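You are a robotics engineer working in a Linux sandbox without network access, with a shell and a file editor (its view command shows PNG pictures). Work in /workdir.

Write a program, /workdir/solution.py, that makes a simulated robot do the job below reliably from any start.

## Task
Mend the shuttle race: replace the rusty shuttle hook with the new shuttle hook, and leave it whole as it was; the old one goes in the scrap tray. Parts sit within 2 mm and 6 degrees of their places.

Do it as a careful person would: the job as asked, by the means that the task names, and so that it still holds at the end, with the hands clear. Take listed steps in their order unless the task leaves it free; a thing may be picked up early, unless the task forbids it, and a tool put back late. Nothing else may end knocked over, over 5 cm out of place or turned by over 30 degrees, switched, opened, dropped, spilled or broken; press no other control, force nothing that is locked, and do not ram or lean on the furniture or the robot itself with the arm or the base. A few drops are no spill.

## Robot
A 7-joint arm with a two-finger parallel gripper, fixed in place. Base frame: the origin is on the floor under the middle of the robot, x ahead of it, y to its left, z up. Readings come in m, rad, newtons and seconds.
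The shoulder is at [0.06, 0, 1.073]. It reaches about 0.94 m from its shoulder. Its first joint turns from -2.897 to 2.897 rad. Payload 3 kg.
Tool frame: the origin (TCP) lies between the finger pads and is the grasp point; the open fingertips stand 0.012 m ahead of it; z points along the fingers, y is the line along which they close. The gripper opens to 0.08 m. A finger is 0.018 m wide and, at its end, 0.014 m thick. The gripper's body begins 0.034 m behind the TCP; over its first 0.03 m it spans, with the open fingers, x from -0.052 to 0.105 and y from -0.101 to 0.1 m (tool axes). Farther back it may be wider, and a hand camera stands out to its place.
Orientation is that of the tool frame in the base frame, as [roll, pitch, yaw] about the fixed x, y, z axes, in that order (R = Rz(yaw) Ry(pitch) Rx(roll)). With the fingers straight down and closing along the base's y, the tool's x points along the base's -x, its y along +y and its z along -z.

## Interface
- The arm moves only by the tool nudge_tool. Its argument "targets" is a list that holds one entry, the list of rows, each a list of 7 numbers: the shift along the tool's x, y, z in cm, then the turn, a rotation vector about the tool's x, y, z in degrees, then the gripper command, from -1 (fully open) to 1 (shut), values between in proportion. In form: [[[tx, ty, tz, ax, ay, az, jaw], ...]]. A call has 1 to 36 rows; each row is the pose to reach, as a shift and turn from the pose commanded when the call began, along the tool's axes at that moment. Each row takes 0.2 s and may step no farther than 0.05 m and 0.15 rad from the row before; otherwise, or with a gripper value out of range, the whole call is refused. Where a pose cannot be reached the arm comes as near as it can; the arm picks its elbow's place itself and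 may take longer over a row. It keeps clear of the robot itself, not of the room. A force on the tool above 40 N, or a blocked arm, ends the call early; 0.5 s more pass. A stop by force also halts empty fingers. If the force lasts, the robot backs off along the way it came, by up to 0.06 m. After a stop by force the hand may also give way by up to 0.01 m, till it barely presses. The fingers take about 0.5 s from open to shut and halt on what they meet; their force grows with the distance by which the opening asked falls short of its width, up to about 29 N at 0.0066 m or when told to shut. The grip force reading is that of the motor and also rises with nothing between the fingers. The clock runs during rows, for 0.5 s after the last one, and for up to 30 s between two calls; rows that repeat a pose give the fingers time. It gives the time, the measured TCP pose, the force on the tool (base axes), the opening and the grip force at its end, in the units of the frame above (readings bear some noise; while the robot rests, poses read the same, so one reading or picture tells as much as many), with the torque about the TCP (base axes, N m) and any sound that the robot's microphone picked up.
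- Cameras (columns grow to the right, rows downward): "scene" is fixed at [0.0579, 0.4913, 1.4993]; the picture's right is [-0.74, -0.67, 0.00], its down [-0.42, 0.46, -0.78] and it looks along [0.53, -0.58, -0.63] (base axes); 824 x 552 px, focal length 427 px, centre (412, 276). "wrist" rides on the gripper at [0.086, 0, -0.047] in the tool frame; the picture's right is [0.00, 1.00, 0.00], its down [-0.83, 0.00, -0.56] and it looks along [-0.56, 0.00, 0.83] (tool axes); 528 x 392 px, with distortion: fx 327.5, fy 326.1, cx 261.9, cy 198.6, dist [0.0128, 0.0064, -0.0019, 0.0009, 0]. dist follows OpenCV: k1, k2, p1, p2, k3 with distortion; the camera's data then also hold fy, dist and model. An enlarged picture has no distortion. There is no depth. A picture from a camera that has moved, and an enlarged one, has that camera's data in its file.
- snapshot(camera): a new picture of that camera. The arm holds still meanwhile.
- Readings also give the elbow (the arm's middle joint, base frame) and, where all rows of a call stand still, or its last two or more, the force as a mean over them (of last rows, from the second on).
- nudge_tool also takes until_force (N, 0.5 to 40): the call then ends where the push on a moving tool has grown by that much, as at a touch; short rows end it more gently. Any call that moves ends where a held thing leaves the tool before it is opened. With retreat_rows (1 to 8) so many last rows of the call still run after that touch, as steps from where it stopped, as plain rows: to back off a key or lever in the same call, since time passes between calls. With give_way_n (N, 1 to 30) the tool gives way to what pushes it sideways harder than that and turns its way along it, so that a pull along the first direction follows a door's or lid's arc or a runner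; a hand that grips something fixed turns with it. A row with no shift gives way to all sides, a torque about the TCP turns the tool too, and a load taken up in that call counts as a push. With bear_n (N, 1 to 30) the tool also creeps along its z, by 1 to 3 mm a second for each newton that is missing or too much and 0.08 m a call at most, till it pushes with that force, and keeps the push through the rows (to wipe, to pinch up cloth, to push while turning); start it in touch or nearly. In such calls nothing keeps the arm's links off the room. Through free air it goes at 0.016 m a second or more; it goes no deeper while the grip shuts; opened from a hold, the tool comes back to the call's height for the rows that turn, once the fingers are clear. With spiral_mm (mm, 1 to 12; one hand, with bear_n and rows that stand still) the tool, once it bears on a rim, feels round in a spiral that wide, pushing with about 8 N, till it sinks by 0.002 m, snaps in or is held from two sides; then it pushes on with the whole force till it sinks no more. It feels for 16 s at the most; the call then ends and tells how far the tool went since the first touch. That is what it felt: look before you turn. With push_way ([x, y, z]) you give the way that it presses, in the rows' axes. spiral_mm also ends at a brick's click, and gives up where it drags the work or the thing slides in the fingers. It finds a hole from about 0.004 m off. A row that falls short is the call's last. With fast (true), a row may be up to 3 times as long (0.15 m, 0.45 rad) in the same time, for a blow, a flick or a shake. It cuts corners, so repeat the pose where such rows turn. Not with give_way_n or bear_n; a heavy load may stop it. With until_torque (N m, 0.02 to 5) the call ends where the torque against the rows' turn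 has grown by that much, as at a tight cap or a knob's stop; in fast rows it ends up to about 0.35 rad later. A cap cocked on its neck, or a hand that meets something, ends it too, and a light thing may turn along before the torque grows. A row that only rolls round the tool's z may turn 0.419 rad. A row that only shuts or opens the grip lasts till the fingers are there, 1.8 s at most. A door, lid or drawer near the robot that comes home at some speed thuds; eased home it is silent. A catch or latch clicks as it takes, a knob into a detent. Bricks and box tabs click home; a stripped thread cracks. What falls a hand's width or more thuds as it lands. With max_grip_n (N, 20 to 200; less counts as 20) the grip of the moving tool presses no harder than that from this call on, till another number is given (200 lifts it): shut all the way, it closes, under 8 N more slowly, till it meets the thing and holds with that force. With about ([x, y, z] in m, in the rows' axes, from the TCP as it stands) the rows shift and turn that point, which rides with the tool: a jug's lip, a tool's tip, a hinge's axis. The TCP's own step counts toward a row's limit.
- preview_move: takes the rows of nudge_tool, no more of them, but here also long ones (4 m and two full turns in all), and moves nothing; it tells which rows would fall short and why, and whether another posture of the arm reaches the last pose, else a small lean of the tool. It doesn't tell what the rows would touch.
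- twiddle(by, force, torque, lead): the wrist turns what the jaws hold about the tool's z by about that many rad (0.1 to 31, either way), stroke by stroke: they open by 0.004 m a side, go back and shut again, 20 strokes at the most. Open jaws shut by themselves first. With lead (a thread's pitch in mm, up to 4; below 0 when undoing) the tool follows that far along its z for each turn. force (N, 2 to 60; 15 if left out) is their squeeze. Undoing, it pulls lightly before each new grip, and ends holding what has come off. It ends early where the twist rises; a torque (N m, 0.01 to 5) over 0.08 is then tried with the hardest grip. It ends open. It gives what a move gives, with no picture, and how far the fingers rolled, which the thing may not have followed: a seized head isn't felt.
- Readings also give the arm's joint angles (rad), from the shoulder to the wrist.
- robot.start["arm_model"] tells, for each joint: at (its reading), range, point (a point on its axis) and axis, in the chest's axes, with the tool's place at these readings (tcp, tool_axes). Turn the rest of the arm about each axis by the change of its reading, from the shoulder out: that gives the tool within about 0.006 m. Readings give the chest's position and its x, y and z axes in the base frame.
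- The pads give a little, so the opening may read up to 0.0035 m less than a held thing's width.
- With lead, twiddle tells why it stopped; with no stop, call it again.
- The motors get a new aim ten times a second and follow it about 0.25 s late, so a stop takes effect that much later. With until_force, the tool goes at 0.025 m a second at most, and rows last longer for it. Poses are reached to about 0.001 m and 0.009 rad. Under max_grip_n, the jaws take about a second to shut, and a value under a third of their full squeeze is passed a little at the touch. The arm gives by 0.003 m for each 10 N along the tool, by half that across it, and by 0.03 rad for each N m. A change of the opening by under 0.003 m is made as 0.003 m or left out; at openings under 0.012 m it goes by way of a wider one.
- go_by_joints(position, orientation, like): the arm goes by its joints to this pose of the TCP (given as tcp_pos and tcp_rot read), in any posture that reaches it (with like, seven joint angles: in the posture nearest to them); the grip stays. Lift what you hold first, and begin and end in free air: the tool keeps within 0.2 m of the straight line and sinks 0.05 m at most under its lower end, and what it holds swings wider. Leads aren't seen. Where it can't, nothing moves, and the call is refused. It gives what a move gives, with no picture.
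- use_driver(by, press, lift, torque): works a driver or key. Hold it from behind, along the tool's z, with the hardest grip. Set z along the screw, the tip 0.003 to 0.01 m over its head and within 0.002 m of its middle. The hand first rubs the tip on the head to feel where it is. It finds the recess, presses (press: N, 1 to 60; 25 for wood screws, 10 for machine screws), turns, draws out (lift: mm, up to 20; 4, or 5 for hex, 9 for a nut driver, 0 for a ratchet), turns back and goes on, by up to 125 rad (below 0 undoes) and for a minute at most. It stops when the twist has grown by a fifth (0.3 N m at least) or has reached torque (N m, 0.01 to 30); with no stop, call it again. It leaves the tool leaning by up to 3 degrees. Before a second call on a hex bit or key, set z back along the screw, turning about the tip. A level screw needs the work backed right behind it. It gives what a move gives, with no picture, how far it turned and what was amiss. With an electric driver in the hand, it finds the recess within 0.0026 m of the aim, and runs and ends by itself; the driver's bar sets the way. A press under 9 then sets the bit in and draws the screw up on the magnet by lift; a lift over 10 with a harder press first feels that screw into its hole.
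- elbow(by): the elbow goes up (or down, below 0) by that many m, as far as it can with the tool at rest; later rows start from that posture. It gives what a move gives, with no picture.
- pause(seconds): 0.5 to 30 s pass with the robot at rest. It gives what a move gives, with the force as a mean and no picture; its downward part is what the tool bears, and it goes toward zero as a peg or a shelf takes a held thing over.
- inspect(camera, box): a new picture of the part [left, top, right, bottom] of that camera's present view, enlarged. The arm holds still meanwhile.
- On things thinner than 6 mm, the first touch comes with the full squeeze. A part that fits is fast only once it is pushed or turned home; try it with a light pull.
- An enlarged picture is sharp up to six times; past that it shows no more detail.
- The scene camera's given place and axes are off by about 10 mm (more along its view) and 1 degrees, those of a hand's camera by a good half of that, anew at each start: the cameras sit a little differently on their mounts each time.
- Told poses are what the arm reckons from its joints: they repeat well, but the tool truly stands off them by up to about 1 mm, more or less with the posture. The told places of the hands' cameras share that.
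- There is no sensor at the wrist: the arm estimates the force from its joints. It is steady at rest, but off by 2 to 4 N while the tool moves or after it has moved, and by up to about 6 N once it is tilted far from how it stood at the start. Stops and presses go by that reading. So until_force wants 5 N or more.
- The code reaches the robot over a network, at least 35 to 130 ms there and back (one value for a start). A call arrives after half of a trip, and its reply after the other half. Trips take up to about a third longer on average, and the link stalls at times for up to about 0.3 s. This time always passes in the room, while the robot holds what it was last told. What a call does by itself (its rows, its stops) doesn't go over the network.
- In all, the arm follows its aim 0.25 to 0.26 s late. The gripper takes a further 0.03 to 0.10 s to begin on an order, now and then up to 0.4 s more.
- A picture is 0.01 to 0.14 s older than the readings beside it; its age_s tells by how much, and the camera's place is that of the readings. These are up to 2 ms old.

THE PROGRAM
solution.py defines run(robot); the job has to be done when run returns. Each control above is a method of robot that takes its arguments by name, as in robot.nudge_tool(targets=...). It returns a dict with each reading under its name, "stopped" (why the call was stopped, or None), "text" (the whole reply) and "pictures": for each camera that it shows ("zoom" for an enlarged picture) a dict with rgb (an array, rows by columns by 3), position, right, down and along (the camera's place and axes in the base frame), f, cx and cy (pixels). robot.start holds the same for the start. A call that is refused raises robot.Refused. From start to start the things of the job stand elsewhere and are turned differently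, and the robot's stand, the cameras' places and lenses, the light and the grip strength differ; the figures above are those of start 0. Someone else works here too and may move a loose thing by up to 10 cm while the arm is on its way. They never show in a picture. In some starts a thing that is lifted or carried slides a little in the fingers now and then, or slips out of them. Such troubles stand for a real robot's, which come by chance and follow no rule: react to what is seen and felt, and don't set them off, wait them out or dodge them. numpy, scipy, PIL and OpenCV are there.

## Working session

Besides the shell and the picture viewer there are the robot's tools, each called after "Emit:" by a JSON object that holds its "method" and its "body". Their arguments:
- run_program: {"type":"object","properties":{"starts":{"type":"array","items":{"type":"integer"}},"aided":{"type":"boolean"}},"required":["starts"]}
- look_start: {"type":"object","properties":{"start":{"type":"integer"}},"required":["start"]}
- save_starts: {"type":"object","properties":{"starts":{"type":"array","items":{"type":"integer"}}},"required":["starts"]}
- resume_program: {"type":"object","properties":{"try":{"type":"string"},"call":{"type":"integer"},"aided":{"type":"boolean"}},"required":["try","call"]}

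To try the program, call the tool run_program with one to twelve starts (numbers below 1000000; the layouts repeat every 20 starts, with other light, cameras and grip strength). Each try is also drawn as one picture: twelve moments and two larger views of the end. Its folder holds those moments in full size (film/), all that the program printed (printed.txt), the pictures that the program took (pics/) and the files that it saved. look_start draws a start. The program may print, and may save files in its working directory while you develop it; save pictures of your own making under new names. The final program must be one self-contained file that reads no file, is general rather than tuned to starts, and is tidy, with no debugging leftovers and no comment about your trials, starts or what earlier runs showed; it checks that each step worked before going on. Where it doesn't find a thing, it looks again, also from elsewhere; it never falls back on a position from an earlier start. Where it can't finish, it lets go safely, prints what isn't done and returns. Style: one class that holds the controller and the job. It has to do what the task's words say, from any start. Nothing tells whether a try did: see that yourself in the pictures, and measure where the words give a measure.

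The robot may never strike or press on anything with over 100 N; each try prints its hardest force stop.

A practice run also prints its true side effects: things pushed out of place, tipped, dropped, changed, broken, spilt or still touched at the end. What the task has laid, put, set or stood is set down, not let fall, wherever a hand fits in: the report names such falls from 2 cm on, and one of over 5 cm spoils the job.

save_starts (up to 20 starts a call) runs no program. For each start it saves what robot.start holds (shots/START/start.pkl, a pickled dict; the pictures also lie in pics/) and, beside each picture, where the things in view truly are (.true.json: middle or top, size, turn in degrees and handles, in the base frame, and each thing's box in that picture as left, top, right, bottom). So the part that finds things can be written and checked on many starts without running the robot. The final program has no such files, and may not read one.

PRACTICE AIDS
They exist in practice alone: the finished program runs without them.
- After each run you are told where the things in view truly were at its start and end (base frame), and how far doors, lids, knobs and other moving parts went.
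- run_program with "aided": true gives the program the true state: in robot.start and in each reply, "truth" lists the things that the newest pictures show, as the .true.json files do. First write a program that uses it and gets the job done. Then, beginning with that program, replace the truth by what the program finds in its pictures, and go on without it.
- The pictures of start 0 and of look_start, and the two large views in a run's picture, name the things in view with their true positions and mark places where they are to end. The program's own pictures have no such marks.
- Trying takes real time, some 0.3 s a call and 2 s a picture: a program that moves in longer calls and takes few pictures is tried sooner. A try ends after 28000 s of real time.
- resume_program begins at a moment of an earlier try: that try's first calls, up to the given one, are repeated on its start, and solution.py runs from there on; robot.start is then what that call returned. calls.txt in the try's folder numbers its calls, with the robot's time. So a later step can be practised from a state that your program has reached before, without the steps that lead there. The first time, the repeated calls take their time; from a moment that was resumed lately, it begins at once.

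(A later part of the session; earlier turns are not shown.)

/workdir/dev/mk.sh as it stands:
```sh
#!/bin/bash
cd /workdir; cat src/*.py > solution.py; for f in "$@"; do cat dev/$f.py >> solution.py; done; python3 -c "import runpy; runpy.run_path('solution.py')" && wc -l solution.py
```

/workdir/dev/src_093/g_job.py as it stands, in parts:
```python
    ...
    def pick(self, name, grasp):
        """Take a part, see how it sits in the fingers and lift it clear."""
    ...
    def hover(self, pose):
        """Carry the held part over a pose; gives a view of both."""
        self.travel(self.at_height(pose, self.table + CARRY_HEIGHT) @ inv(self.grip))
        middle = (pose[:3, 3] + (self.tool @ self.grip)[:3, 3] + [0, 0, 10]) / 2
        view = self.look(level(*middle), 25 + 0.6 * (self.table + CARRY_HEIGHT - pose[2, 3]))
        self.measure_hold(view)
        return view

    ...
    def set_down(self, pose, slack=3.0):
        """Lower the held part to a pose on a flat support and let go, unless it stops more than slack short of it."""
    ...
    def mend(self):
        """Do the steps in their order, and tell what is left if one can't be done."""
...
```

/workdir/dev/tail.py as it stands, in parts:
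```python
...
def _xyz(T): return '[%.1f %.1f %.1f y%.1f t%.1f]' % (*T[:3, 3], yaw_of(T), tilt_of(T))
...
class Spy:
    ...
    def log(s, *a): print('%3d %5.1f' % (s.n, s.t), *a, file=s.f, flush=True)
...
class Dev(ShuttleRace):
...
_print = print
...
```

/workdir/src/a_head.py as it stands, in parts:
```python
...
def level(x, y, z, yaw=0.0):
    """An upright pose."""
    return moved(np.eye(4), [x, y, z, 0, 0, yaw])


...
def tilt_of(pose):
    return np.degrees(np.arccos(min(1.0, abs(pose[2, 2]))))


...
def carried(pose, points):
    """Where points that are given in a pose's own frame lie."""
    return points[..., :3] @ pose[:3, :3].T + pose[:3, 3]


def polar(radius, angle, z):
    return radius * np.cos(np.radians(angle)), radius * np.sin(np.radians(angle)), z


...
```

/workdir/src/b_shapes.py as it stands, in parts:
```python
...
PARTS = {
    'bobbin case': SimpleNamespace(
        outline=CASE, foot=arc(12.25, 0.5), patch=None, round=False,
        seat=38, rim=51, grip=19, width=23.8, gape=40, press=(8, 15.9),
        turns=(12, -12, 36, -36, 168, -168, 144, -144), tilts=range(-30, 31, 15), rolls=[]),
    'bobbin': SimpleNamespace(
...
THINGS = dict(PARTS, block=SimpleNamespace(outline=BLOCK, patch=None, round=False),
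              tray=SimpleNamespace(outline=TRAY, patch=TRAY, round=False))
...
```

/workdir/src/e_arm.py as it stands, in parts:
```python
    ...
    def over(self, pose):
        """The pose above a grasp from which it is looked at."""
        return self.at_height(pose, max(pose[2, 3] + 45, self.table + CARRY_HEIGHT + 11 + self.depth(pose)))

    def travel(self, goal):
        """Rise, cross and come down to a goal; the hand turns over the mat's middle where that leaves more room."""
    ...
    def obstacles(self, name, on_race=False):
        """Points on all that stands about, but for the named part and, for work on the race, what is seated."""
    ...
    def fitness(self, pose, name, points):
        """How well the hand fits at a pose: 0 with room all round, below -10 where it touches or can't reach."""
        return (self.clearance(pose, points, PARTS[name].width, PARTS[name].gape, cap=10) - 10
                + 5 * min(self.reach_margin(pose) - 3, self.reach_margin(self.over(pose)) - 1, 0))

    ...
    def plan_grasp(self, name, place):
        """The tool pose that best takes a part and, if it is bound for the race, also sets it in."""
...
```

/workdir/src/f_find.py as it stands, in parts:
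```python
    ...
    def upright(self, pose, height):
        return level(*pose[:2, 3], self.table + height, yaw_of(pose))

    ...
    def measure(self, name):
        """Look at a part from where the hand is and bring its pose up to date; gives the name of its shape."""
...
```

```bash
cd /workdir; cat > dev/stress2.py <<'E'

class Stress(Dev):
    def misplace(s, name):
        rng = np.random.default_rng(); p0 = s.at[name]; part = PARTS[name]; d = 2 * cv2.distanceTransform(s.free, cv2.DIST_L2, 5); tried = 0
        for _ in range(1500):
            p = level(*polar(rng.uniform(35, 110), rng.uniform(0, 360), 0)) @ s.upright(p0, 0) @ level(0, 0, 0, rng.normal(0, 15))
            o = carried(p, part.outline); c = np.clip(np.rint(carried(inv(s.mat), o)[:, :2] / 2).astype(int) + len(d) // 2, 0, len(d) - 1)
            ok = d[c[:, 1], c[:, 0]].min() >= 4
            for other, q in s.at.items():
                if other == name or other in s.seated: continue
                if other in ('block', 'tray'): ok &= (abs(carried(inv(q), o)[:, :2]) - ((55, 42.5) if other == 'block' else (42.5, 37.5))).max(1).min() > 8
                else: ok &= norm(o[:, None, :2] - carried(q, THINGS[other].outline)[:, :2], axis=-1).min() > 8 and norm((p - q)[:2, 3]) > 30
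            if not ok: continue
            tried += 1
            if tried > 25: break
            s.at[name] = p
            try: g = s.plan_grasp(name, 'race'); fit = s.fitness(g, name, s.obstacles(name))
            except RuntimeError: continue
            finally: s.at[name] = p0
            if tilt_of(g) < 3 or fit < -9: continue
            hand = inv(p) @ g
            spins = [a for a in (range(0, 360, 20) if name == 'bobbin' else [0]) if s.fitness(p0 @ level(0, 0, 0, a) @ hand, name, s.obstacles(name)) > -7]
            if not spins: continue
            s.at[name] = p0 @ level(0, 0, 0, spins[0])
            s.travel(s.over(s.at[name] @ hand)); s.measure(name); s.pick(name, s.at[name] @ hand); s.hover(p); done = s.set_down(p, 20)
            s.log('PRINT MISPLACED', name, _xyz(p), 'lean %.0f' % tilt_of(g), done); s.at[name] = p0
            return
    def bring(s, name, place):
        if place == 'race':
            try: s.misplace(name)
            except RuntimeError as e: s.log('PRINT misplacing:', e)
        Dev.bring(s, name, place)
def run(robot):
    spy = Spy(robot); s = Stress(spy); t0 = _time.time()
    def say(*a, **k):
        if 'file' in k: return _print(*a, **k)
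        spy.log('PRINT', *a)
        if 'not where it was' not in a[0]: _print(*a)
    globals()['print'] = say
    try: s.mend()
    except Exception: spy.log(traceback.format_exc()); _print(traceback.format_exc()[-600:])
    pickle.dump(dict(meta=s.meta, mat=s.mat, free=s.free, tall=s.tall, lens=s.lens, table=s.table), open('meta.pkl', 'wb'))
E
dev/mk.sh tail stress2
```

```text
1574 solution.py
```

Emit:
{"method": "run_program", "body": {"starts": [440,442,443,446,449,450,454,458], "aided": true}}

```text
start 440: the program ran to its end; ended at 603 s after 371 calls; force stops 0; side effects: none; picture: runs/096_start440/film.png
truly, at the start (base frame, m): race block middle [0.713, 0.443, 0.804], turned 74.0 degrees; new shuttle hook middle [0.785, 0.524, 0.784], turned 152.0 degrees; race ring middle [0.713, 0.443, 0.816], turned 74.0 degrees; bobbin case middle [0.701, 0.446, 0.823], turned 74.0 degrees; race scrap top [0.636, 0.325, 0.781], turned -72.0 degrees; lid middle [0.35, 0.591, 0.844], turned -135.0 degrees; small jar middle [0.35, 0.591, 0.811], turned -135.0 degrees; thread spool middle [0.434, 0.511, 0.809], turned -54.0 degrees; thread spool middle [0.468, 0.545, 0.809], turned 144.0 degrees; thread spool middle [0.502, 0.511, 0.809], turned -133.0 degrees; button middle [0.42, 0.623, 0.777], turned -132.0 degrees; button middle [0.395, 0.649, 0.777], turned -85.0 degrees; thread spool middle [0.502, 0.579, 0.809], turned -172.0 degrees; spool rack middle [0.502, 0.545, 0.798], turned -135.0 degrees; thread spool middle [0.536, 0.545, 0.809], turned 179.0 degrees; button middle [0.444, 0.646, 0.777], turned -121.0 degrees
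truly, at the end (base frame, m): race block middle [0.714, 0.443, 0.804], turned 73.0 degrees; new shuttle hook middle [0.71, 0.444, 0.82], turned 73.0 degrees; race ring middle [0.714, 0.443, 0.816], turned 82.0 degrees; bobbin case middle [0.702, 0.446, 0.823], turned 73.0 degrees; rusty shuttle hook middle [0.631, 0.326, 0.788], turned 74.0 degrees; race scrap top [0.636, 0.325, 0.781], turned -72.0 degrees; scrap tray middle [0.636, 0.325, 0.787], turned -72.0 degrees; thread spool middle [0.502, 0.511, 0.809], turned -133.0 degrees; thread spool middle [0.536, 0.545, 0.809], turned 179.0 degrees; thread spool middle [0.57, 0.579, 0.809], turned -27.0 degrees; thread spool middle [0.434, 0.511, 0.809], turned -54.0 degrees; thread spool middle [0.468, 0.545, 0.809], turned 144.0 degrees; thread spool middle [0.502, 0.579, 0.809], turned -172.0 degrees; spool rack middle [0.502, 0.545, 0.798], turned -135.0 degrees; thread spool middle [0.536, 0.612, 0.809], turned 90.0 degrees; lid middle [0.35, 0.591, 0.844], turned -135.0 degrees
The new hook is in, the race is whole again and the rusty hook lies in the scrap tray.

start 442: the program ran to its end; ended at 608 s after 370 calls; force stops 0; side effects: none; picture: runs/096_start442/film.png
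truly, at the start (base frame, m): race block middle [0.023, 0.701, 0.804], turned 99.0 degrees; new shuttle hook middle [0.018, 0.822, 0.784], turned -125.0 degrees; race ring middle [0.023, 0.701, 0.816], turned 99.0 degrees; bobbin case middle [0.011, 0.699, 0.823], turned 99.0 degrees; rusty shuttle hook middle [0.019, 0.7, 0.82], turned 99.0 degrees; race scrap top [0.069, 0.567, 0.781], turned 148.0 degrees; scrap tray middle [0.069, 0.567, 0.787], turned 148.0 degrees; thread spool middle [-0.106, 0.616, 0.809], turned -88.0 degrees; thread spool middle [-0.154, 0.568, 0.809], turned -9.0 degrees; thread spool middle [-0.154, 0.616, 0.809], turned -171.0 degrees; thread spool middle [-0.106, 0.664, 0.809], turned -136.0 degrees; spool rack middle [-0.13, 0.64, 0.798], turned -90.0 degrees
truly, at the end (base frame, m): race block middle [0.024, 0.7, 0.804], turned 99.0 degrees; new shuttle hook middle [0.019, 0.699, 0.82], turned 99.0 degrees; race ring middle [0.024, 0.7, 0.816], turned 94.0 degrees; bobbin case middle [0.011, 0.698, 0.823], turned 99.0 degrees; rusty shuttle hook middle [0.063, 0.563, 0.788], turned 101.0 degrees; race scrap top [0.069, 0.567, 0.781], turned 148.0 degrees; scrap tray middle [0.069, 0.567, 0.787], turned 148.0 degrees; thread spool middle [-0.106, 0.616, 0.809], turned -88.0 degrees; thread spool middle [-0.106, 0.664, 0.809], turned -136.0 degrees; thread spool middle [-0.154, 0.568, 0.809], turned -9.0 degrees; thread spool middle [-0.106, 0.712, 0.809], turned 18.0 degrees; thread spool middle [-0.154, 0.616, 0.809], turned -171.0 degrees; thread spool middle [-0.154, 0.664, 0.809], turned -127.0 degrees; spool rack middle [-0.13, 0.64, 0.798], turned -90.0 degrees; thread spool middle [-0.154, 0.712, 0.809], turned 135.0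 degrees; lid middle [-0.27, 0.565, 0.844], turned -90.0 degrees
Setback: the race ring slipped out of the fingers.
The new hook is in, the race is whole again and the rusty hook lies in the scrap tray.

start 443: the program ran to its end; ended at 371 s after 242 calls; force stops 0; side effects: none; picture: runs/096_start443/film.png
truly, at the start (base frame, m): race block middle [0.186, 0.732, 0.804], turned 56.0 degrees; new shuttle hook middle [0.233, 0.495, 0.784], turned -91.0 degrees; race ring middle [0.186, 0.732, 0.816], turned 56.0 degrees; bobbin case middle [0.176, 0.739, 0.823], turned 56.0 degrees; rusty shuttle hook middle [0.182, 0.734, 0.82], turned 56.0 degrees; race scrap top [0.177, 0.569, 0.781], turned 0.0 degrees; lid middle [-0.17, 0.515, 0.844], turned -90.0 degrees; small jar middle [-0.17, 0.515, 0.811], turned -90.0 degrees; thread spool middle [-0.054, 0.518, 0.809], turned -9.0 degrees; thread spool middle [-0.054, 0.566, 0.809], turned -171.0 degrees; thread spool middle [-0.006, 0.566, 0.809], turned -88.0 degrees; thread spool middle [-0.054, 0.614, 0.809], turned -127.0 degrees; button middle [-0.144, 0.587, 0.777], turned -87.0 degrees; button middle [-0.18, 0.588, 0.777], turned -40.0 degrees; thread spool middle [-0.006, 0.614, 0.809], turned -136.0 degrees; spool rack middle [-0.03, 0.59, 0.798], turned -90.0 degrees
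truly, at the end (base frame, m): race block middle [0.186, 0.732, 0.804], turned 56.0 degrees; new shuttle hook middle [0.183, 0.734, 0.82], turned 59.0 degrees; race ring middle [0.186, 0.732, 0.816], turned 56.0 degrees; bobbin case middle [0.176, 0.739, 0.823], turned 55.0 degrees; rusty shuttle hook middle [0.172, 0.572, 0.788], turned 49.0 degrees; race scrap top [0.177, 0.569, 0.781], turned 0.0 degrees; scrap tray middle [0.177, 0.569, 0.787], turned 0.0 degrees; thread spool middle [-0.006, 0.566, 0.809], turned -88.0 degrees; thread spool middle [-0.006, 0.614, 0.809], turned -136.0 degrees; thread spool middle [-0.054, 0.518, 0.809], turned -9.0 degrees; thread spool middle [-0.054, 0.566, 0.809], turned -171.0 degrees; thread spool middle [-0.006, 0.662, 0.809], turned 18.0 degrees; thread spool middle [-0.054, 0.614, 0.809], turned -127.0 degrees; spool rack middle [-0.03, 0.59, 0.798], turned -90.0 degrees; thread spool middle [-0.054, 0.662, 0.809], turned 135.0 degrees; lid middle [-0.17, 0.515, 0.844], turned -90.0 degrees
The new hook is in, the race is whole again and the rusty hook lies in the scrap tray.

start 446: the program ran to its end; ended at 388 s after 266 calls; force stops 0; side effects: none; picture: runs/096_start446/film.png
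truly, at the start (base frame, m): race block middle [0.006, 0.767, 0.804], turned 100.0 degrees; new shuttle hook middle [0.09, 0.544, 0.784], turned 151.0 degrees; race ring middle [0.006, 0.767, 0.816], turned 100.0 degrees; bobbin case middle [-0.006, 0.765, 0.823], turned 100.0 degrees; rusty shuttle hook middle [0.002, 0.766, 0.82], turned 100.0 degrees; race scrap top [-0.006, 0.612, 0.781], turned 123.0 degrees; lid middle [-0.32, 0.565, 0.844], turned -90.0 degrees; thread spool middle [-0.204, 0.568, 0.809], turned -9.0 degrees; thread spool middle [-0.156, 0.616, 0.809], turned -88.0 degrees; thread spool middle [-0.204, 0.616, 0.809], turned -171.0 degrees; small jar middle [-0.32, 0.565, 0.811], turned -90.0 degrees; thread spool middle [-0.156, 0.664, 0.809], turned -136.0 degrees; thread spool middle [-0.204, 0.664, 0.809], turned -127.0 degrees; spool rack middle [-0.18, 0.64, 0.798], turned -90.0 degrees; scrap tray middle [-0.006, 0.612, 0.787], turned 123.0 degrees
truly, at the end (base frame, m): race block middle [0.006, 0.767, 0.804], turned 100.0 degrees; new shuttle hook middle [0.002, 0.767, 0.82], turned 101.0 degrees; race ring middle [0.006, 0.767, 0.816], turned 100.0 degrees; bobbin case middle [-0.006, 0.764, 0.823], turned 103.0 degrees; rusty shuttle hook middle [-0.012, 0.61, 0.788], turned 100.0 degrees; race scrap top [-0.006, 0.612, 0.781], turned 123.0 degrees; scrap tray middle [-0.006, 0.612, 0.787], turned 123.0 degrees; thread spool middle [-0.156, 0.616, 0.809], turned -88.0 degrees; thread spool middle [-0.156, 0.664, 0.809], turned -136.0 degrees; thread spool middle [-0.204, 0.568, 0.809], turned -9.0 degrees; thread spool middle [-0.156, 0.712, 0.809], turned 18.0 degrees; thread spool middle [-0.204, 0.616, 0.809], turned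 -171.0 degrees; thread spool middle [-0.204, 0.664, 0.809], turned -127.0 degrees; spool rack middle [-0.18, 0.64, 0.798], turned -90.0 degrees; thread spool middle [-0.204, 0.712, 0.809], turned 135.0 degrees
The new hook is in, the race is whole again and the rusty hook lies in the scrap tray.

start 449: the program ran to its end; ended at 432 s after 266 calls; force stops 0; side effects: none; picture: runs/096_start449/film.png
truly, at the start (base frame, m): race block middle [0.179, 0.781, 0.804], turned 111.0 degrees; new shuttle hook middle [0.213, 0.649, 0.784], turned 177.0 degrees; race ring middle [0.179, 0.781, 0.816], turned 111.0 degrees; bobbin case middle [0.168, 0.776, 0.823], turned 111.0 degrees; rusty shuttle hook middle [0.176, 0.779, 0.82], turned 111.0 degrees; race scrap top [0.11, 0.583, 0.781], turned 90.0 degrees
truly, at the end (base frame, m): race block middle [0.179, 0.781, 0.804], turned 111.0 degrees; new shuttle hook middle [0.176, 0.779, 0.82], turned 114.0 degrees; race ring middle [0.179, 0.781, 0.816], turned 111.0 degrees; bobbin case middle [0.168, 0.776, 0.823], turned 113.0 degrees; rusty shuttle hook middle [0.105, 0.581, 0.788], turned 113.0 degrees; race scrap top [0.11, 0.583, 0.781], turned 90.0 degrees; scrap tray middle [0.11, 0.583, 0.787], turned 90.0 degrees; thread spool middle [-0.006, 0.616, 0.809], turned -88.0 degrees; thread spool middle [-0.006, 0.664, 0.809], turned -136.0 degrees; thread spool middle [-0.054, 0.568, 0.809], turned -9.0 degrees; thread spool middle [-0.054, 0.616, 0.809], turned -171.0 degrees; thread spool middle [-0.006, 0.712, 0.809], turned 18.0 degrees; thread spool middle [-0.054, 0.664, 0.809], turned -127.0 degrees; spool rack middle [-0.03, 0.64, 0.798], turned -90.0 degrees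; thread spool middle [-0.054, 0.712, 0.809], turned 135.0 degrees; button middle [-0.144, 0.637, 0.777], turned -87.0 degrees
The new hook is in, the race is whole again and the rusty hook lies in the scrap tray.

start 450: the program ran to its end; ended at 461 s after 285 calls; force stops 0; side effects: none; picture: runs/096_start450/film.png
truly, at the start (base frame, m): race block middle [0.118, 0.777, 0.804], turned 128.0 degrees; new shuttle hook middle [0.16, 0.593, 0.784], turned -98.0 degrees; race ring middle [0.118, 0.777, 0.816], turned 128.0 degrees; bobbin case middle [0.108, 0.769, 0.823], turned 128.0 degrees; rusty shuttle hook middle [0.115, 0.774, 0.82], turned 128.0 degrees; race scrap top [0.06, 0.583, 0.781], turned 90.0 degrees; thread spool middle [-0.104, 0.568, 0.809], turned -9.0 degrees; lid middle [-0.22, 0.565, 0.844], turned -90.0 degrees; thread spool middle [-0.056, 0.616, 0.809], turned -88.0 degrees; thread spool middle [-0.104, 0.616, 0.809], turned -171.0 degrees; thread spool middle [-0.056, 0.664, 0.809], turned -136.0 degrees; scrap tray middle [0.06, 0.583, 0.787], turned 90.0 degrees; small jar middle [-0.22, 0.565, 0.811], turned -90.0 degrees; thread spool middle [-0.104, 0.664, 0.809], turned -127.0 degrees; spool rack middle [-0.08, 0.64, 0.798], turned -90.0 degrees; thread spool middle [-0.056, 0.712, 0.809], turned 18.0 degrees
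truly, at the end (base frame, m): race block middle [0.118, 0.777, 0.804], turned 128.0 degrees; new shuttle hook middle [0.114, 0.774, 0.82], turned 129.0 degrees; race ring middle [0.118, 0.777, 0.816], turned 125.0 degrees; bobbin case middle [0.108, 0.769, 0.823], turned 127.0 degrees; rusty shuttle hook middle [0.057, 0.58, 0.788], turned 128.0 degrees; race scrap top [0.06, 0.583, 0.781], turned 90.0 degrees; scrap tray middle [0.06, 0.583, 0.787], turned 90.0 degrees; thread spool middle [-0.056, 0.616, 0.809], turned -88.0 degrees; thread spool middle [-0.056, 0.664, 0.809], turned -136.0 degrees; thread spool middle [-0.104, 0.568, 0.809], turned -9.0 degrees; thread spool middle [-0.056, 0.712, 0.809], turned 18.0 degrees; thread spool middle [-0.104, 0.616, 0.809], turned -171.0 degrees; thread spool middle [-0.104, 0.664, 0.809], turned -127.0 degrees; spool rack middle [-0.08, 0.64, 0.798], turned -90.0 degrees; thread spool middle [-0.104, 0.712, 0.809], turned 135.0 degrees; lid middle [-0.22, 0.565, 0.844], turned -90.0 degrees
The new hook is in, the race is whole again and the rusty hook lies in the scrap tray.

start 454: the program ran to its end; ended at 399 s after 260 calls; force stops 0; side effects: none; picture: runs/096_start454/film.png
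truly, at the start (base frame, m): race block middle [0.132, 0.75, 0.804], turned 76.0 degrees; new shuttle hook middle [0.176, 0.637, 0.784], turned 123.0 degrees; race ring middle [0.132, 0.75, 0.816], turned 76.0 degrees; bobbin case middle [0.12, 0.753, 0.823], turned 76.0 degrees; rusty shuttle hook middle [0.128, 0.751, 0.82], turned 76.0 degrees; race scrap top [0.044, 0.604, 0.781], turned -4.0 degrees
truly, at the end (base frame, m): race block middle [0.132, 0.75, 0.804], turned 76.0 degrees; new shuttle hook middle [0.128, 0.75, 0.82], turned 75.0 degrees; race ring middle [0.132, 0.75, 0.816], turned 76.0 degrees; bobbin case middle [0.12, 0.752, 0.823], turned 78.0 degrees; rusty shuttle hook middle [0.038, 0.605, 0.788], turned 76.0 degrees; race scrap top [0.044, 0.604, 0.781], turned -4.0 degrees; scrap tray middle [0.044, 0.604, 0.787], turned -4.0 degrees; thread spool middle [-0.056, 0.566, 0.809], turned -88.0 degrees; thread spool middle [-0.056, 0.614, 0.809], turned -136.0 degrees; thread spool middle [-0.056, 0.662, 0.809], turned 18.0 degrees; thread spool middle [-0.104, 0.518, 0.809], turned -9.0 degrees; thread spool middle [-0.104, 0.566, 0.809], turned -171.0 degrees; thread spool middle [-0.104, 0.614, 0.809], turned -127.0 degrees; spool rack middle [-0.08, 0.59, 0.798], turned -90.0 degrees; thread spool middle [-0.104, 0.662, 0.809], turned 135.0 degrees; lid middle [-0.22, 0.515, 0.844], turned -90.0 degrees
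The new hook is in, the race is whole again and the rusty hook lies in the scrap tray.

start 458: the program ran to its end; ended at 515 s after 304 calls; force stops 0; side effects: none; picture: runs/096_start458/film.png
truly, at the start (base frame, m): race block middle [0.216, 0.69, 0.804], turned 61.0 degrees; new shuttle hook middle [0.276, 0.562, 0.784], turned 93.0 degrees; race ring middle [0.216, 0.69, 0.816], turned 61.0 degrees; bobbin case middle [0.205, 0.696, 0.823], turned 61.0 degrees; race scrap top [0.16, 0.533, 0.781], turned 90.0 degrees
truly, at the end (base frame, m): race block middle [0.216, 0.69, 0.804], turned 61.0 degrees; new shuttle hook middle [0.212, 0.692, 0.82], turned 62.0 degrees; race ring middle [0.216, 0.69, 0.816], turned 61.0 degrees; bobbin case middle [0.205, 0.696, 0.823], turned 60.0 degrees; rusty shuttle hook middle [0.154, 0.533, 0.788], turned 61.0 degrees; race scrap top [0.16, 0.533, 0.781], turned 90.0 degrees; scrap tray middle [0.16, 0.533, 0.787], turned 90.0 degrees; thread spool middle [0.044, 0.566, 0.809], turned -88.0 degrees; thread spool middle [0.044, 0.614, 0.809], turned -136.0 degrees; thread spool middle [-0.004, 0.518, 0.809], turned -9.0 degrees; thread spool middle [-0.004, 0.566, 0.809], turned -171.0 degrees; thread spool middle [0.044, 0.662, 0.809], turned 18.0 degrees; thread spool middle [-0.004, 0.614, 0.809], turned -127.0 degrees; spool rack middle [0.02, 0.59, 0.798], turned -90.0 degrees; thread spool middle [-0.004, 0.662, 0.809], turned 135.0 degrees; lid middle [-0.12, 0.515, 0.844], turned -90.0 degrees
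Setback: the hand met something on its way.
Setback: the hand met something on its way.
The new hook is in, the race is whole again and the rusty hook lies in the scrap tray.
```

```bash
cd /workdir; for s in 440 442 443 446 449 450 454 458; do echo == $s; grep "MISPL\|misplacing\|SLIDE\|met some\|stopped" runs/096_start$s/log.txt | cut -c1-190; done; n=$(grep -n "met something" runs/096_start458/log.txt | head -1 | cut -d: -f1); grep -v " spot \| tipped " runs/096_start458/log.txt | grep -B9 "met something" | cut -c1-200
```

```text
== 440
100 134.8 SLIDE [712.2 441.4 776.8 y73.3 t0.1] -> [713.6 433.5 776.8 y73.3 t0.1]
109 150.7    nudge 11 [-0.03 -0.05 15.11  0.    0.    0.    1.  ] feel -> [713.9 434.6 824. ] F [-1.9, 0.4, -11.6] w 51.6 stopped in row 10: the force on the tool changed by as much as was a
148 206.9 SLIDE [714.2 433.8 776.5 y72.9 t0.1] -> [712.2 441.4 776.8 y73.3 t0.1]
157 222.5    nudge 11 [ 0.02 -0.06 16.16  0.    0.    0.    1.  ] feel -> [712.3 442.3 822.7] F [-1.6, -0.1, -13.8] w 51.6 stopped in row 11: the force on the tool changed by as much as was 
178 257.8 PRINT MISPLACED race ring [592.3 396.0 777.1 y67.2 t0.0] lean 8 True
252 384.9 PRINT MISPLACED bobbin [654.1 471.6 777.1 y69.9 t0.0] lean 16 True
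315 488.1 PRINT MISPLACED bobbin case [618.9 494.6 777.1 y109.6 t0.0] lean 4 True
== 442
 70  86.1    nudge 8 [  72.56 -100.19   -0.42    0.12   -0.03  -44.92    1.  ]  -> [103.8 755.  851.9] F [-0.1, 4.0, 0.8] w 0.0 stopped in row 7: the held thing left the tool; the commanded 
138 196.5 PRINT MISPLACED new hook [73.4 837.9 775.4 y-146.6 t0.0] lean 12 True
200 317.4 PRINT MISPLACED race ring [142.3 809.8 775.4 y158.3 t0.0] lean 4 True
252 411.9 PRINT MISPLACED bobbin [26.7 615.9 775.4 y107.6 t0.0] lean 4 True
314 502.8 PRINT MISPLACED bobbin case [107.9 806.8 775.4 y87.0 t0.0] lean 12 True
359 588.0    nudge 12 [ 0.11  0.14 16.61  0.    0.    0.    1.  ] feel -> [ 24.6 698.7 834. ] F [1.7, 0.8, 2.0] w 23.6 stopped in row 12: the force on the tool changed by as much as was ask 
366 598.4    nudge 4 [0.01 0.02 5.   0.   0.   0.   0.8 ] feel -> [ 23.4 701.1 842.8] F [0.7, 1.4, 1.8] w 7.0 stopped in row 4: the force on the tool changed by as much as was aske 
== 443
 98 114.7    nudge 4 [ 1.08 -0.03  5.48  0.    0.    0.    1.  ] feel -> [178.4 567.2 802.9] F [0.3, -0.6, 0.8] w 3.7 stopped in row 4: the force on the tool changed by as much as was aske 
117 147.6    nudge 6 [ 0.03 -0.01  8.88  0.    0.    0.    1.  ] feel -> [186.8 731.2 833. ] F [1.8, -0.9, 0.9] w 3.5 stopped in row 6: the force on the tool changed by as much as was aske 
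183 245.1 PRINT MISPLACED bobbin case [99.0 803.3 777.3 y77.2 t0.0] lean 8 True
230 347.4    nudge 12 [ 0.12  0.03 17.21  0.    0.    0.    1.  ] feel -> [187.8 732.6 838.3] F [1.2, -0.3, 0.0] w 23.7 stopped in row 11: the force on the tool changed by as much as was ask
231 352.7    nudge 2 [0. 0. 0. 0. 0. 0. 1.] SPIRAL -> [186.3 730.6 835.9] F [2.9, 1.5, -1.3] w 23.7 stopped in row 2: it sank and bears again, or is held from two sides;  
238 362.9    nudge 4 [-0.   -0.01  5.    0.    0.    0.    0.8 ] feel -> [186.4 732.7 844.3] F [2.8, 0.5, 0.9] w 7.1 stopped in row 4: the force on the tool changed by as much as was aske 
== 446
 42  56.2    nudge 3 [ 0.04 -0.01  3.66  0.    0.    0.    1.  ] feel -> [ 79.9 703.7 796.9] F [0.1, -0.2, -1.9] w 23.7 stopped in row 3: the force on the tool changed by as much as was aske
 61  77.9    nudge 4 [-0.05  0.01  4.59  0.    0.    0.    1.  ] feel -> [ 87.9 767.8 795.8] F [-1.1, -0.2, -1.5] w 18.6 stopped in row 4: the force on the tool changed by as much as was ask
 80 101.1    nudge 4 [ 0.01 -0.02  5.05  0.    0.    0.    1.  ] feel -> [ 72.6 647.2 791. ] F [-1.9, -1.8, -2.1] w 56.7 stopped in row 4: the force on the tool changed by as much as was ask
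163 213.1 PRINT MISPLACED bobbin [95.1 819.2 777.4 y103.2 t0.0] lean 8 True
226 304.8 PRINT MISPLACED bobbin case [94.8 803.2 777.4 y87.3 t0.0] lean 4 True
== 449
 99 120.3    nudge 3 [ 0.04 -0.02  4.18  0.    0.    0.    1.  ] feel -> [110.1 583.5 801.8] F [2.4, 0.6, 0.4] w 3.4 stopped in row 3: the force on the tool changed by as much as was aske 
122 148.9    nudge 7 [-0.06 -0.01  9.07  0.    0.    0.    1.  ] feel -> [181.2 781.3 838.1] F [-0.2, 0.5, 1.1] w 3.4 stopped in row 7: the force on the tool changed by as much as was aske 
152 185.5    nudge 8 [ 0.    0.02 10.66  0.    0.    0.    1.  ] feel -> [180.  780.9 827.1] F [1.5, -2.4, 0.3] w 56.6 stopped in row 8: the force on the tool changed by as much as was aske 
182 237.4 PRINT MISPLACED bobbin [86.3 845.1 778.6 y72.4 t0.0] lean 16 True
232 321.4 PRINT misplacing: the bobbin case is not where it was
254 408.3    nudge 13 [-0.07 -0.02 18.34  0.    0.    0.    1.  ] feel -> [180.3 782.  838.2] F [-0.2, -0.8, -0.3] w 23.5 stopped in row 11: the force on the tool changed by as much as was a
255 412.9    nudge 2 [0. 0. 0. 0. 0. 0. 1.] SPIRAL -> [180.4 780.8 836.7] F [1.2, 2.6, 0.1] w 23.5 stopped in row 2: it sank and bears again, or is held from two sides;  
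== 450
167 221.1 PRINT MISPLACED bobbin [63.8 859.5 777.2 y138.6 t0.0] lean 20 True
234 349.4 PRINT MISPLACED bobbin case [65.9 736.1 777.2 y123.6 t0.0] lean 16 True
== 454
117 154.8    nudge 6 [-0.03 -0.07  8.7   0.    0.    0.    1.  ] feel -> [132.9 749.9 837. ] F [0.1, -0.6, -0.3] w 3.7 stopped in row 6: the force on the tool changed by as much as was aske 
123 161.6    nudge 7 [-0.17  0.01  9.67  0.    0.    0.    1.  ] feel -> [132.8 749.7 836.7] F [-0.4, 0.1, 0.3] w 3.7 stopped in row 7: the force on the tool changed by as much as was aske 
155 203.0    nudge 7 [ 0.12 -0.06 10.48  0.    0.    0.    1.  ] feel -> [132.3 749.2 825.3] F [0.3, -0.6, 0.7] w 56.6 stopped in row 7: the force on the tool changed by as much as was aske 
186 263.4 PRINT MISPLACED bobbin [205.9 807.3 777.0 y88.0 t0.0] lean 16 True
248 374.1    nudge 12 [ 0.04  0.12 17.47  0.    0.    0.    1.  ] feel -> [134.  750.  837.5] F [-1.0, -1.0, -0.4] w 23.5 stopped in row 11: the force on the tool changed by as much as was a
249 381.3    nudge 2 [0. 0. 0. 0. 0. 0. 1.] SPIRAL -> [132.8 748.4 835.2] F [-2.1, 2.5, -1.2] w 23.5 stopped in row 2: it sank and bears again, or is held from two sides;  
== 458
 58  81.0    nudge 4 [-0.07  0.01  5.    0.    0.    0.    1.  ] feel -> [296.5 682.7 794.9] F [1.5, 0.3, 1.7] w 18.8 stopped in row 4: the force on the tool changed by as much as was aske 
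 77 104.8    nudge 4 [0.02 0.03 4.94 0.   0.   0.   1.  ] feel -> [280.3 626.5 789. ] F [1.7, -0.1, 2.3] w 56.8 stopped in row 4: the force on the tool changed by as much as was aske 
137 183.2    nudge 8 [ 0.09  0.01 10.82  0.    0.    0.    1.  ] feel -> [216.5 689.2 824.6] F [1.5, 1.8, 4.1] w 56.8 stopped in row 8: the force on the tool changed by as much as was aske 
168 241.4 PRINT MISPLACED bobbin [306.9 781.9 776.1 y36.7 t0.0] lean 8 True
193 282.8    nudge 3 [0.57 0.   4.08 0.   0.   0.   1.  ] feel -> [288.6 617.7 795.1] F [0.4, -0.1, 2.0] w 19.2 stopped in row 3: the force on the tool changed by as much as was aske 
234 348.7 PRINT MISPLACED bobbin case [205.2 797.5 776.1 y122.2 t0.0] lean 20 True
257 421.6    nudge 11 [ 58.03   7.18 -21.73  21.1   -0.03  57.49   1.  ] feel -> [186.5 779.  870.6] F [1.6, -1.1, 0.4] w 23.8 stopped in row 6: the force on the tool changed by as much as w
257 421.6 PRINT Setback: the hand met something on its way.
269 447.4    nudge 15 [-142.17 -187.27 -138.47  -16.03   16.56  -86.02   -1.  ] feel -> [ 199.8  574.7 1068.1] F [0.0, 0.4, 1.4] w 80.0 stopped in row 14: the force on the tool changed by as
269 447.4 PRINT Setback: the hand met something on its way.
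293 496.8    nudge 12 [-0.06  0.01 17.14  0.    0.    0.    1.  ] feel -> [216.8 688.9 833.4] F [2.2, -0.2, 3.0] w 23.8 stopped in row 12: the force on the tool changed by as much as was ask
250 410.0    nudge 4 [14.89 -0.01 46.75 -0.1  -0.28 -0.04  0.  ]  -> [205.3 797.6 812.2] F [1.2, -0.3, 1.6] w 39.8  
251 411.6    nudge 5 [ 5.95 -0.1  15.32  0.17 -0.05 -0.09  0.  ] feel -> [205.5 797.2 795. ] F [1.4, -0.1, 2.9] w 39.8  
252 413.4    nudge 2 [0. 0. 0. 0. 0. 0. 1.]  -> [205.5 797.3 795.3] F [2.1, 0.6, 2.8] w 24.0  
253 413.4   look [205.0 797.1 795.5 y-130.2 t20.3]
253 413.4  hold 253  bobbin case grip [ 6.98 -0.05 18.22] change [-0.29 -0.05 -0.35] [-0.    0.05 -0.29] m 0.72 [204.9 796.9 776.0 y122.2 t0.1] TRUE [205.3 797.7 777.0 y123.0 t0]
254 415.4    nudge 6 [-2.96 -0.01 -7.97  0.    0.    0.    1.  ]  -> [205.8 797.1 804.1] F [3.0, -1.2, -0.5] w 23.8  
255 418.5    nudge 12 [-23.13  -0.22 -62.58   0.     0.     0.     1.  ]  -> [206.2 796.9 870.7] F [1.1, -1.8, -1.6] w 23.8  
256 419.6    nudge 1 [-0.05 -0.   -0.13 -0.    0.   -0.    1.  ]  -> [206.2 797.  870.6] F [1.0, -1.7, -1.7] w 23.8  
257 421.6    nudge 11 [ 58.03   7.18 -21.73  21.1   -0.03  57.49   1.  ] feel -> [186.5 779.  870.6] F [1.6, -1.1, 0.4] w 23.8 stopped in row 6: the force on the tool changed by as much as was aske 
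257 421.6 PRINT Setback: the hand met something on its way.
--
262 427.0    nudge 2 [ 9.   -0.09 24.81  0.23 -0.43  0.19  1.  ]  -> [161.2 754.6 831.1] F [2.0, 1.8, 3.6] w 23.8  
263 429.1    nudge 7 [11.64 -0.66 29.42  0.14  0.04 -0.31  1.  ] feel -> [160.4 753.8 799.5] F [2.4, 3.0, 4.0] w 23.8  
264 430.5    nudge 4 [1.62 0.02 4.24 0.   0.   0.   1.  ] feel -> [160.4 754.  795.2] F [0.2, 0.8, 3.4] w 23.8  
264 430.5  lower bobbin case True rel [30.4 79.8 -38.1 y-0.2 t0.4]
265 431.7    nudge 2 [0. 0. 0. 0. 0. 0. 0.]  -> [160.5 754.  795.3] F [0.3, 0.5, 2.6] w 39.8  
266 433.7    nudge 7 [-24.07  -0.23 -63.    -0.     0.     0.     0.  ]  -> [160.  753.5 862.5] F [1.9, 0.3, -0.9] w 39.8  
267 435.3    nudge 5 [-16.06  -0.15 -42.04  -0.     0.     0.     0.  ]  -> [160.1 753.6 907. ] F [1.5, 3.1, 1.4] w 39.8  
268 436.6    nudge 2 [ 0.  0.  0.  0.  0.  0. -1.]  -> [160.8 754.  907.2] F [0.5, 0.1, 3.7] w 80.0  
269 447.4    nudge 15 [-142.17 -187.27 -138.47  -16.03   16.56  -86.02   -1.  ] feel -> [ 199.8  574.7 1068.1] F [0.0, 0.4, 1.4] w 80.0 stopped in row 14: the force on the tool changed by as much as w
269 447.4 PRINT Setback: the hand met something on its way.
```

```bash
cd /workdir; cp -r src dev/src_096; dev/mk.sh tail stress
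```

```text
1558 solution.py
```

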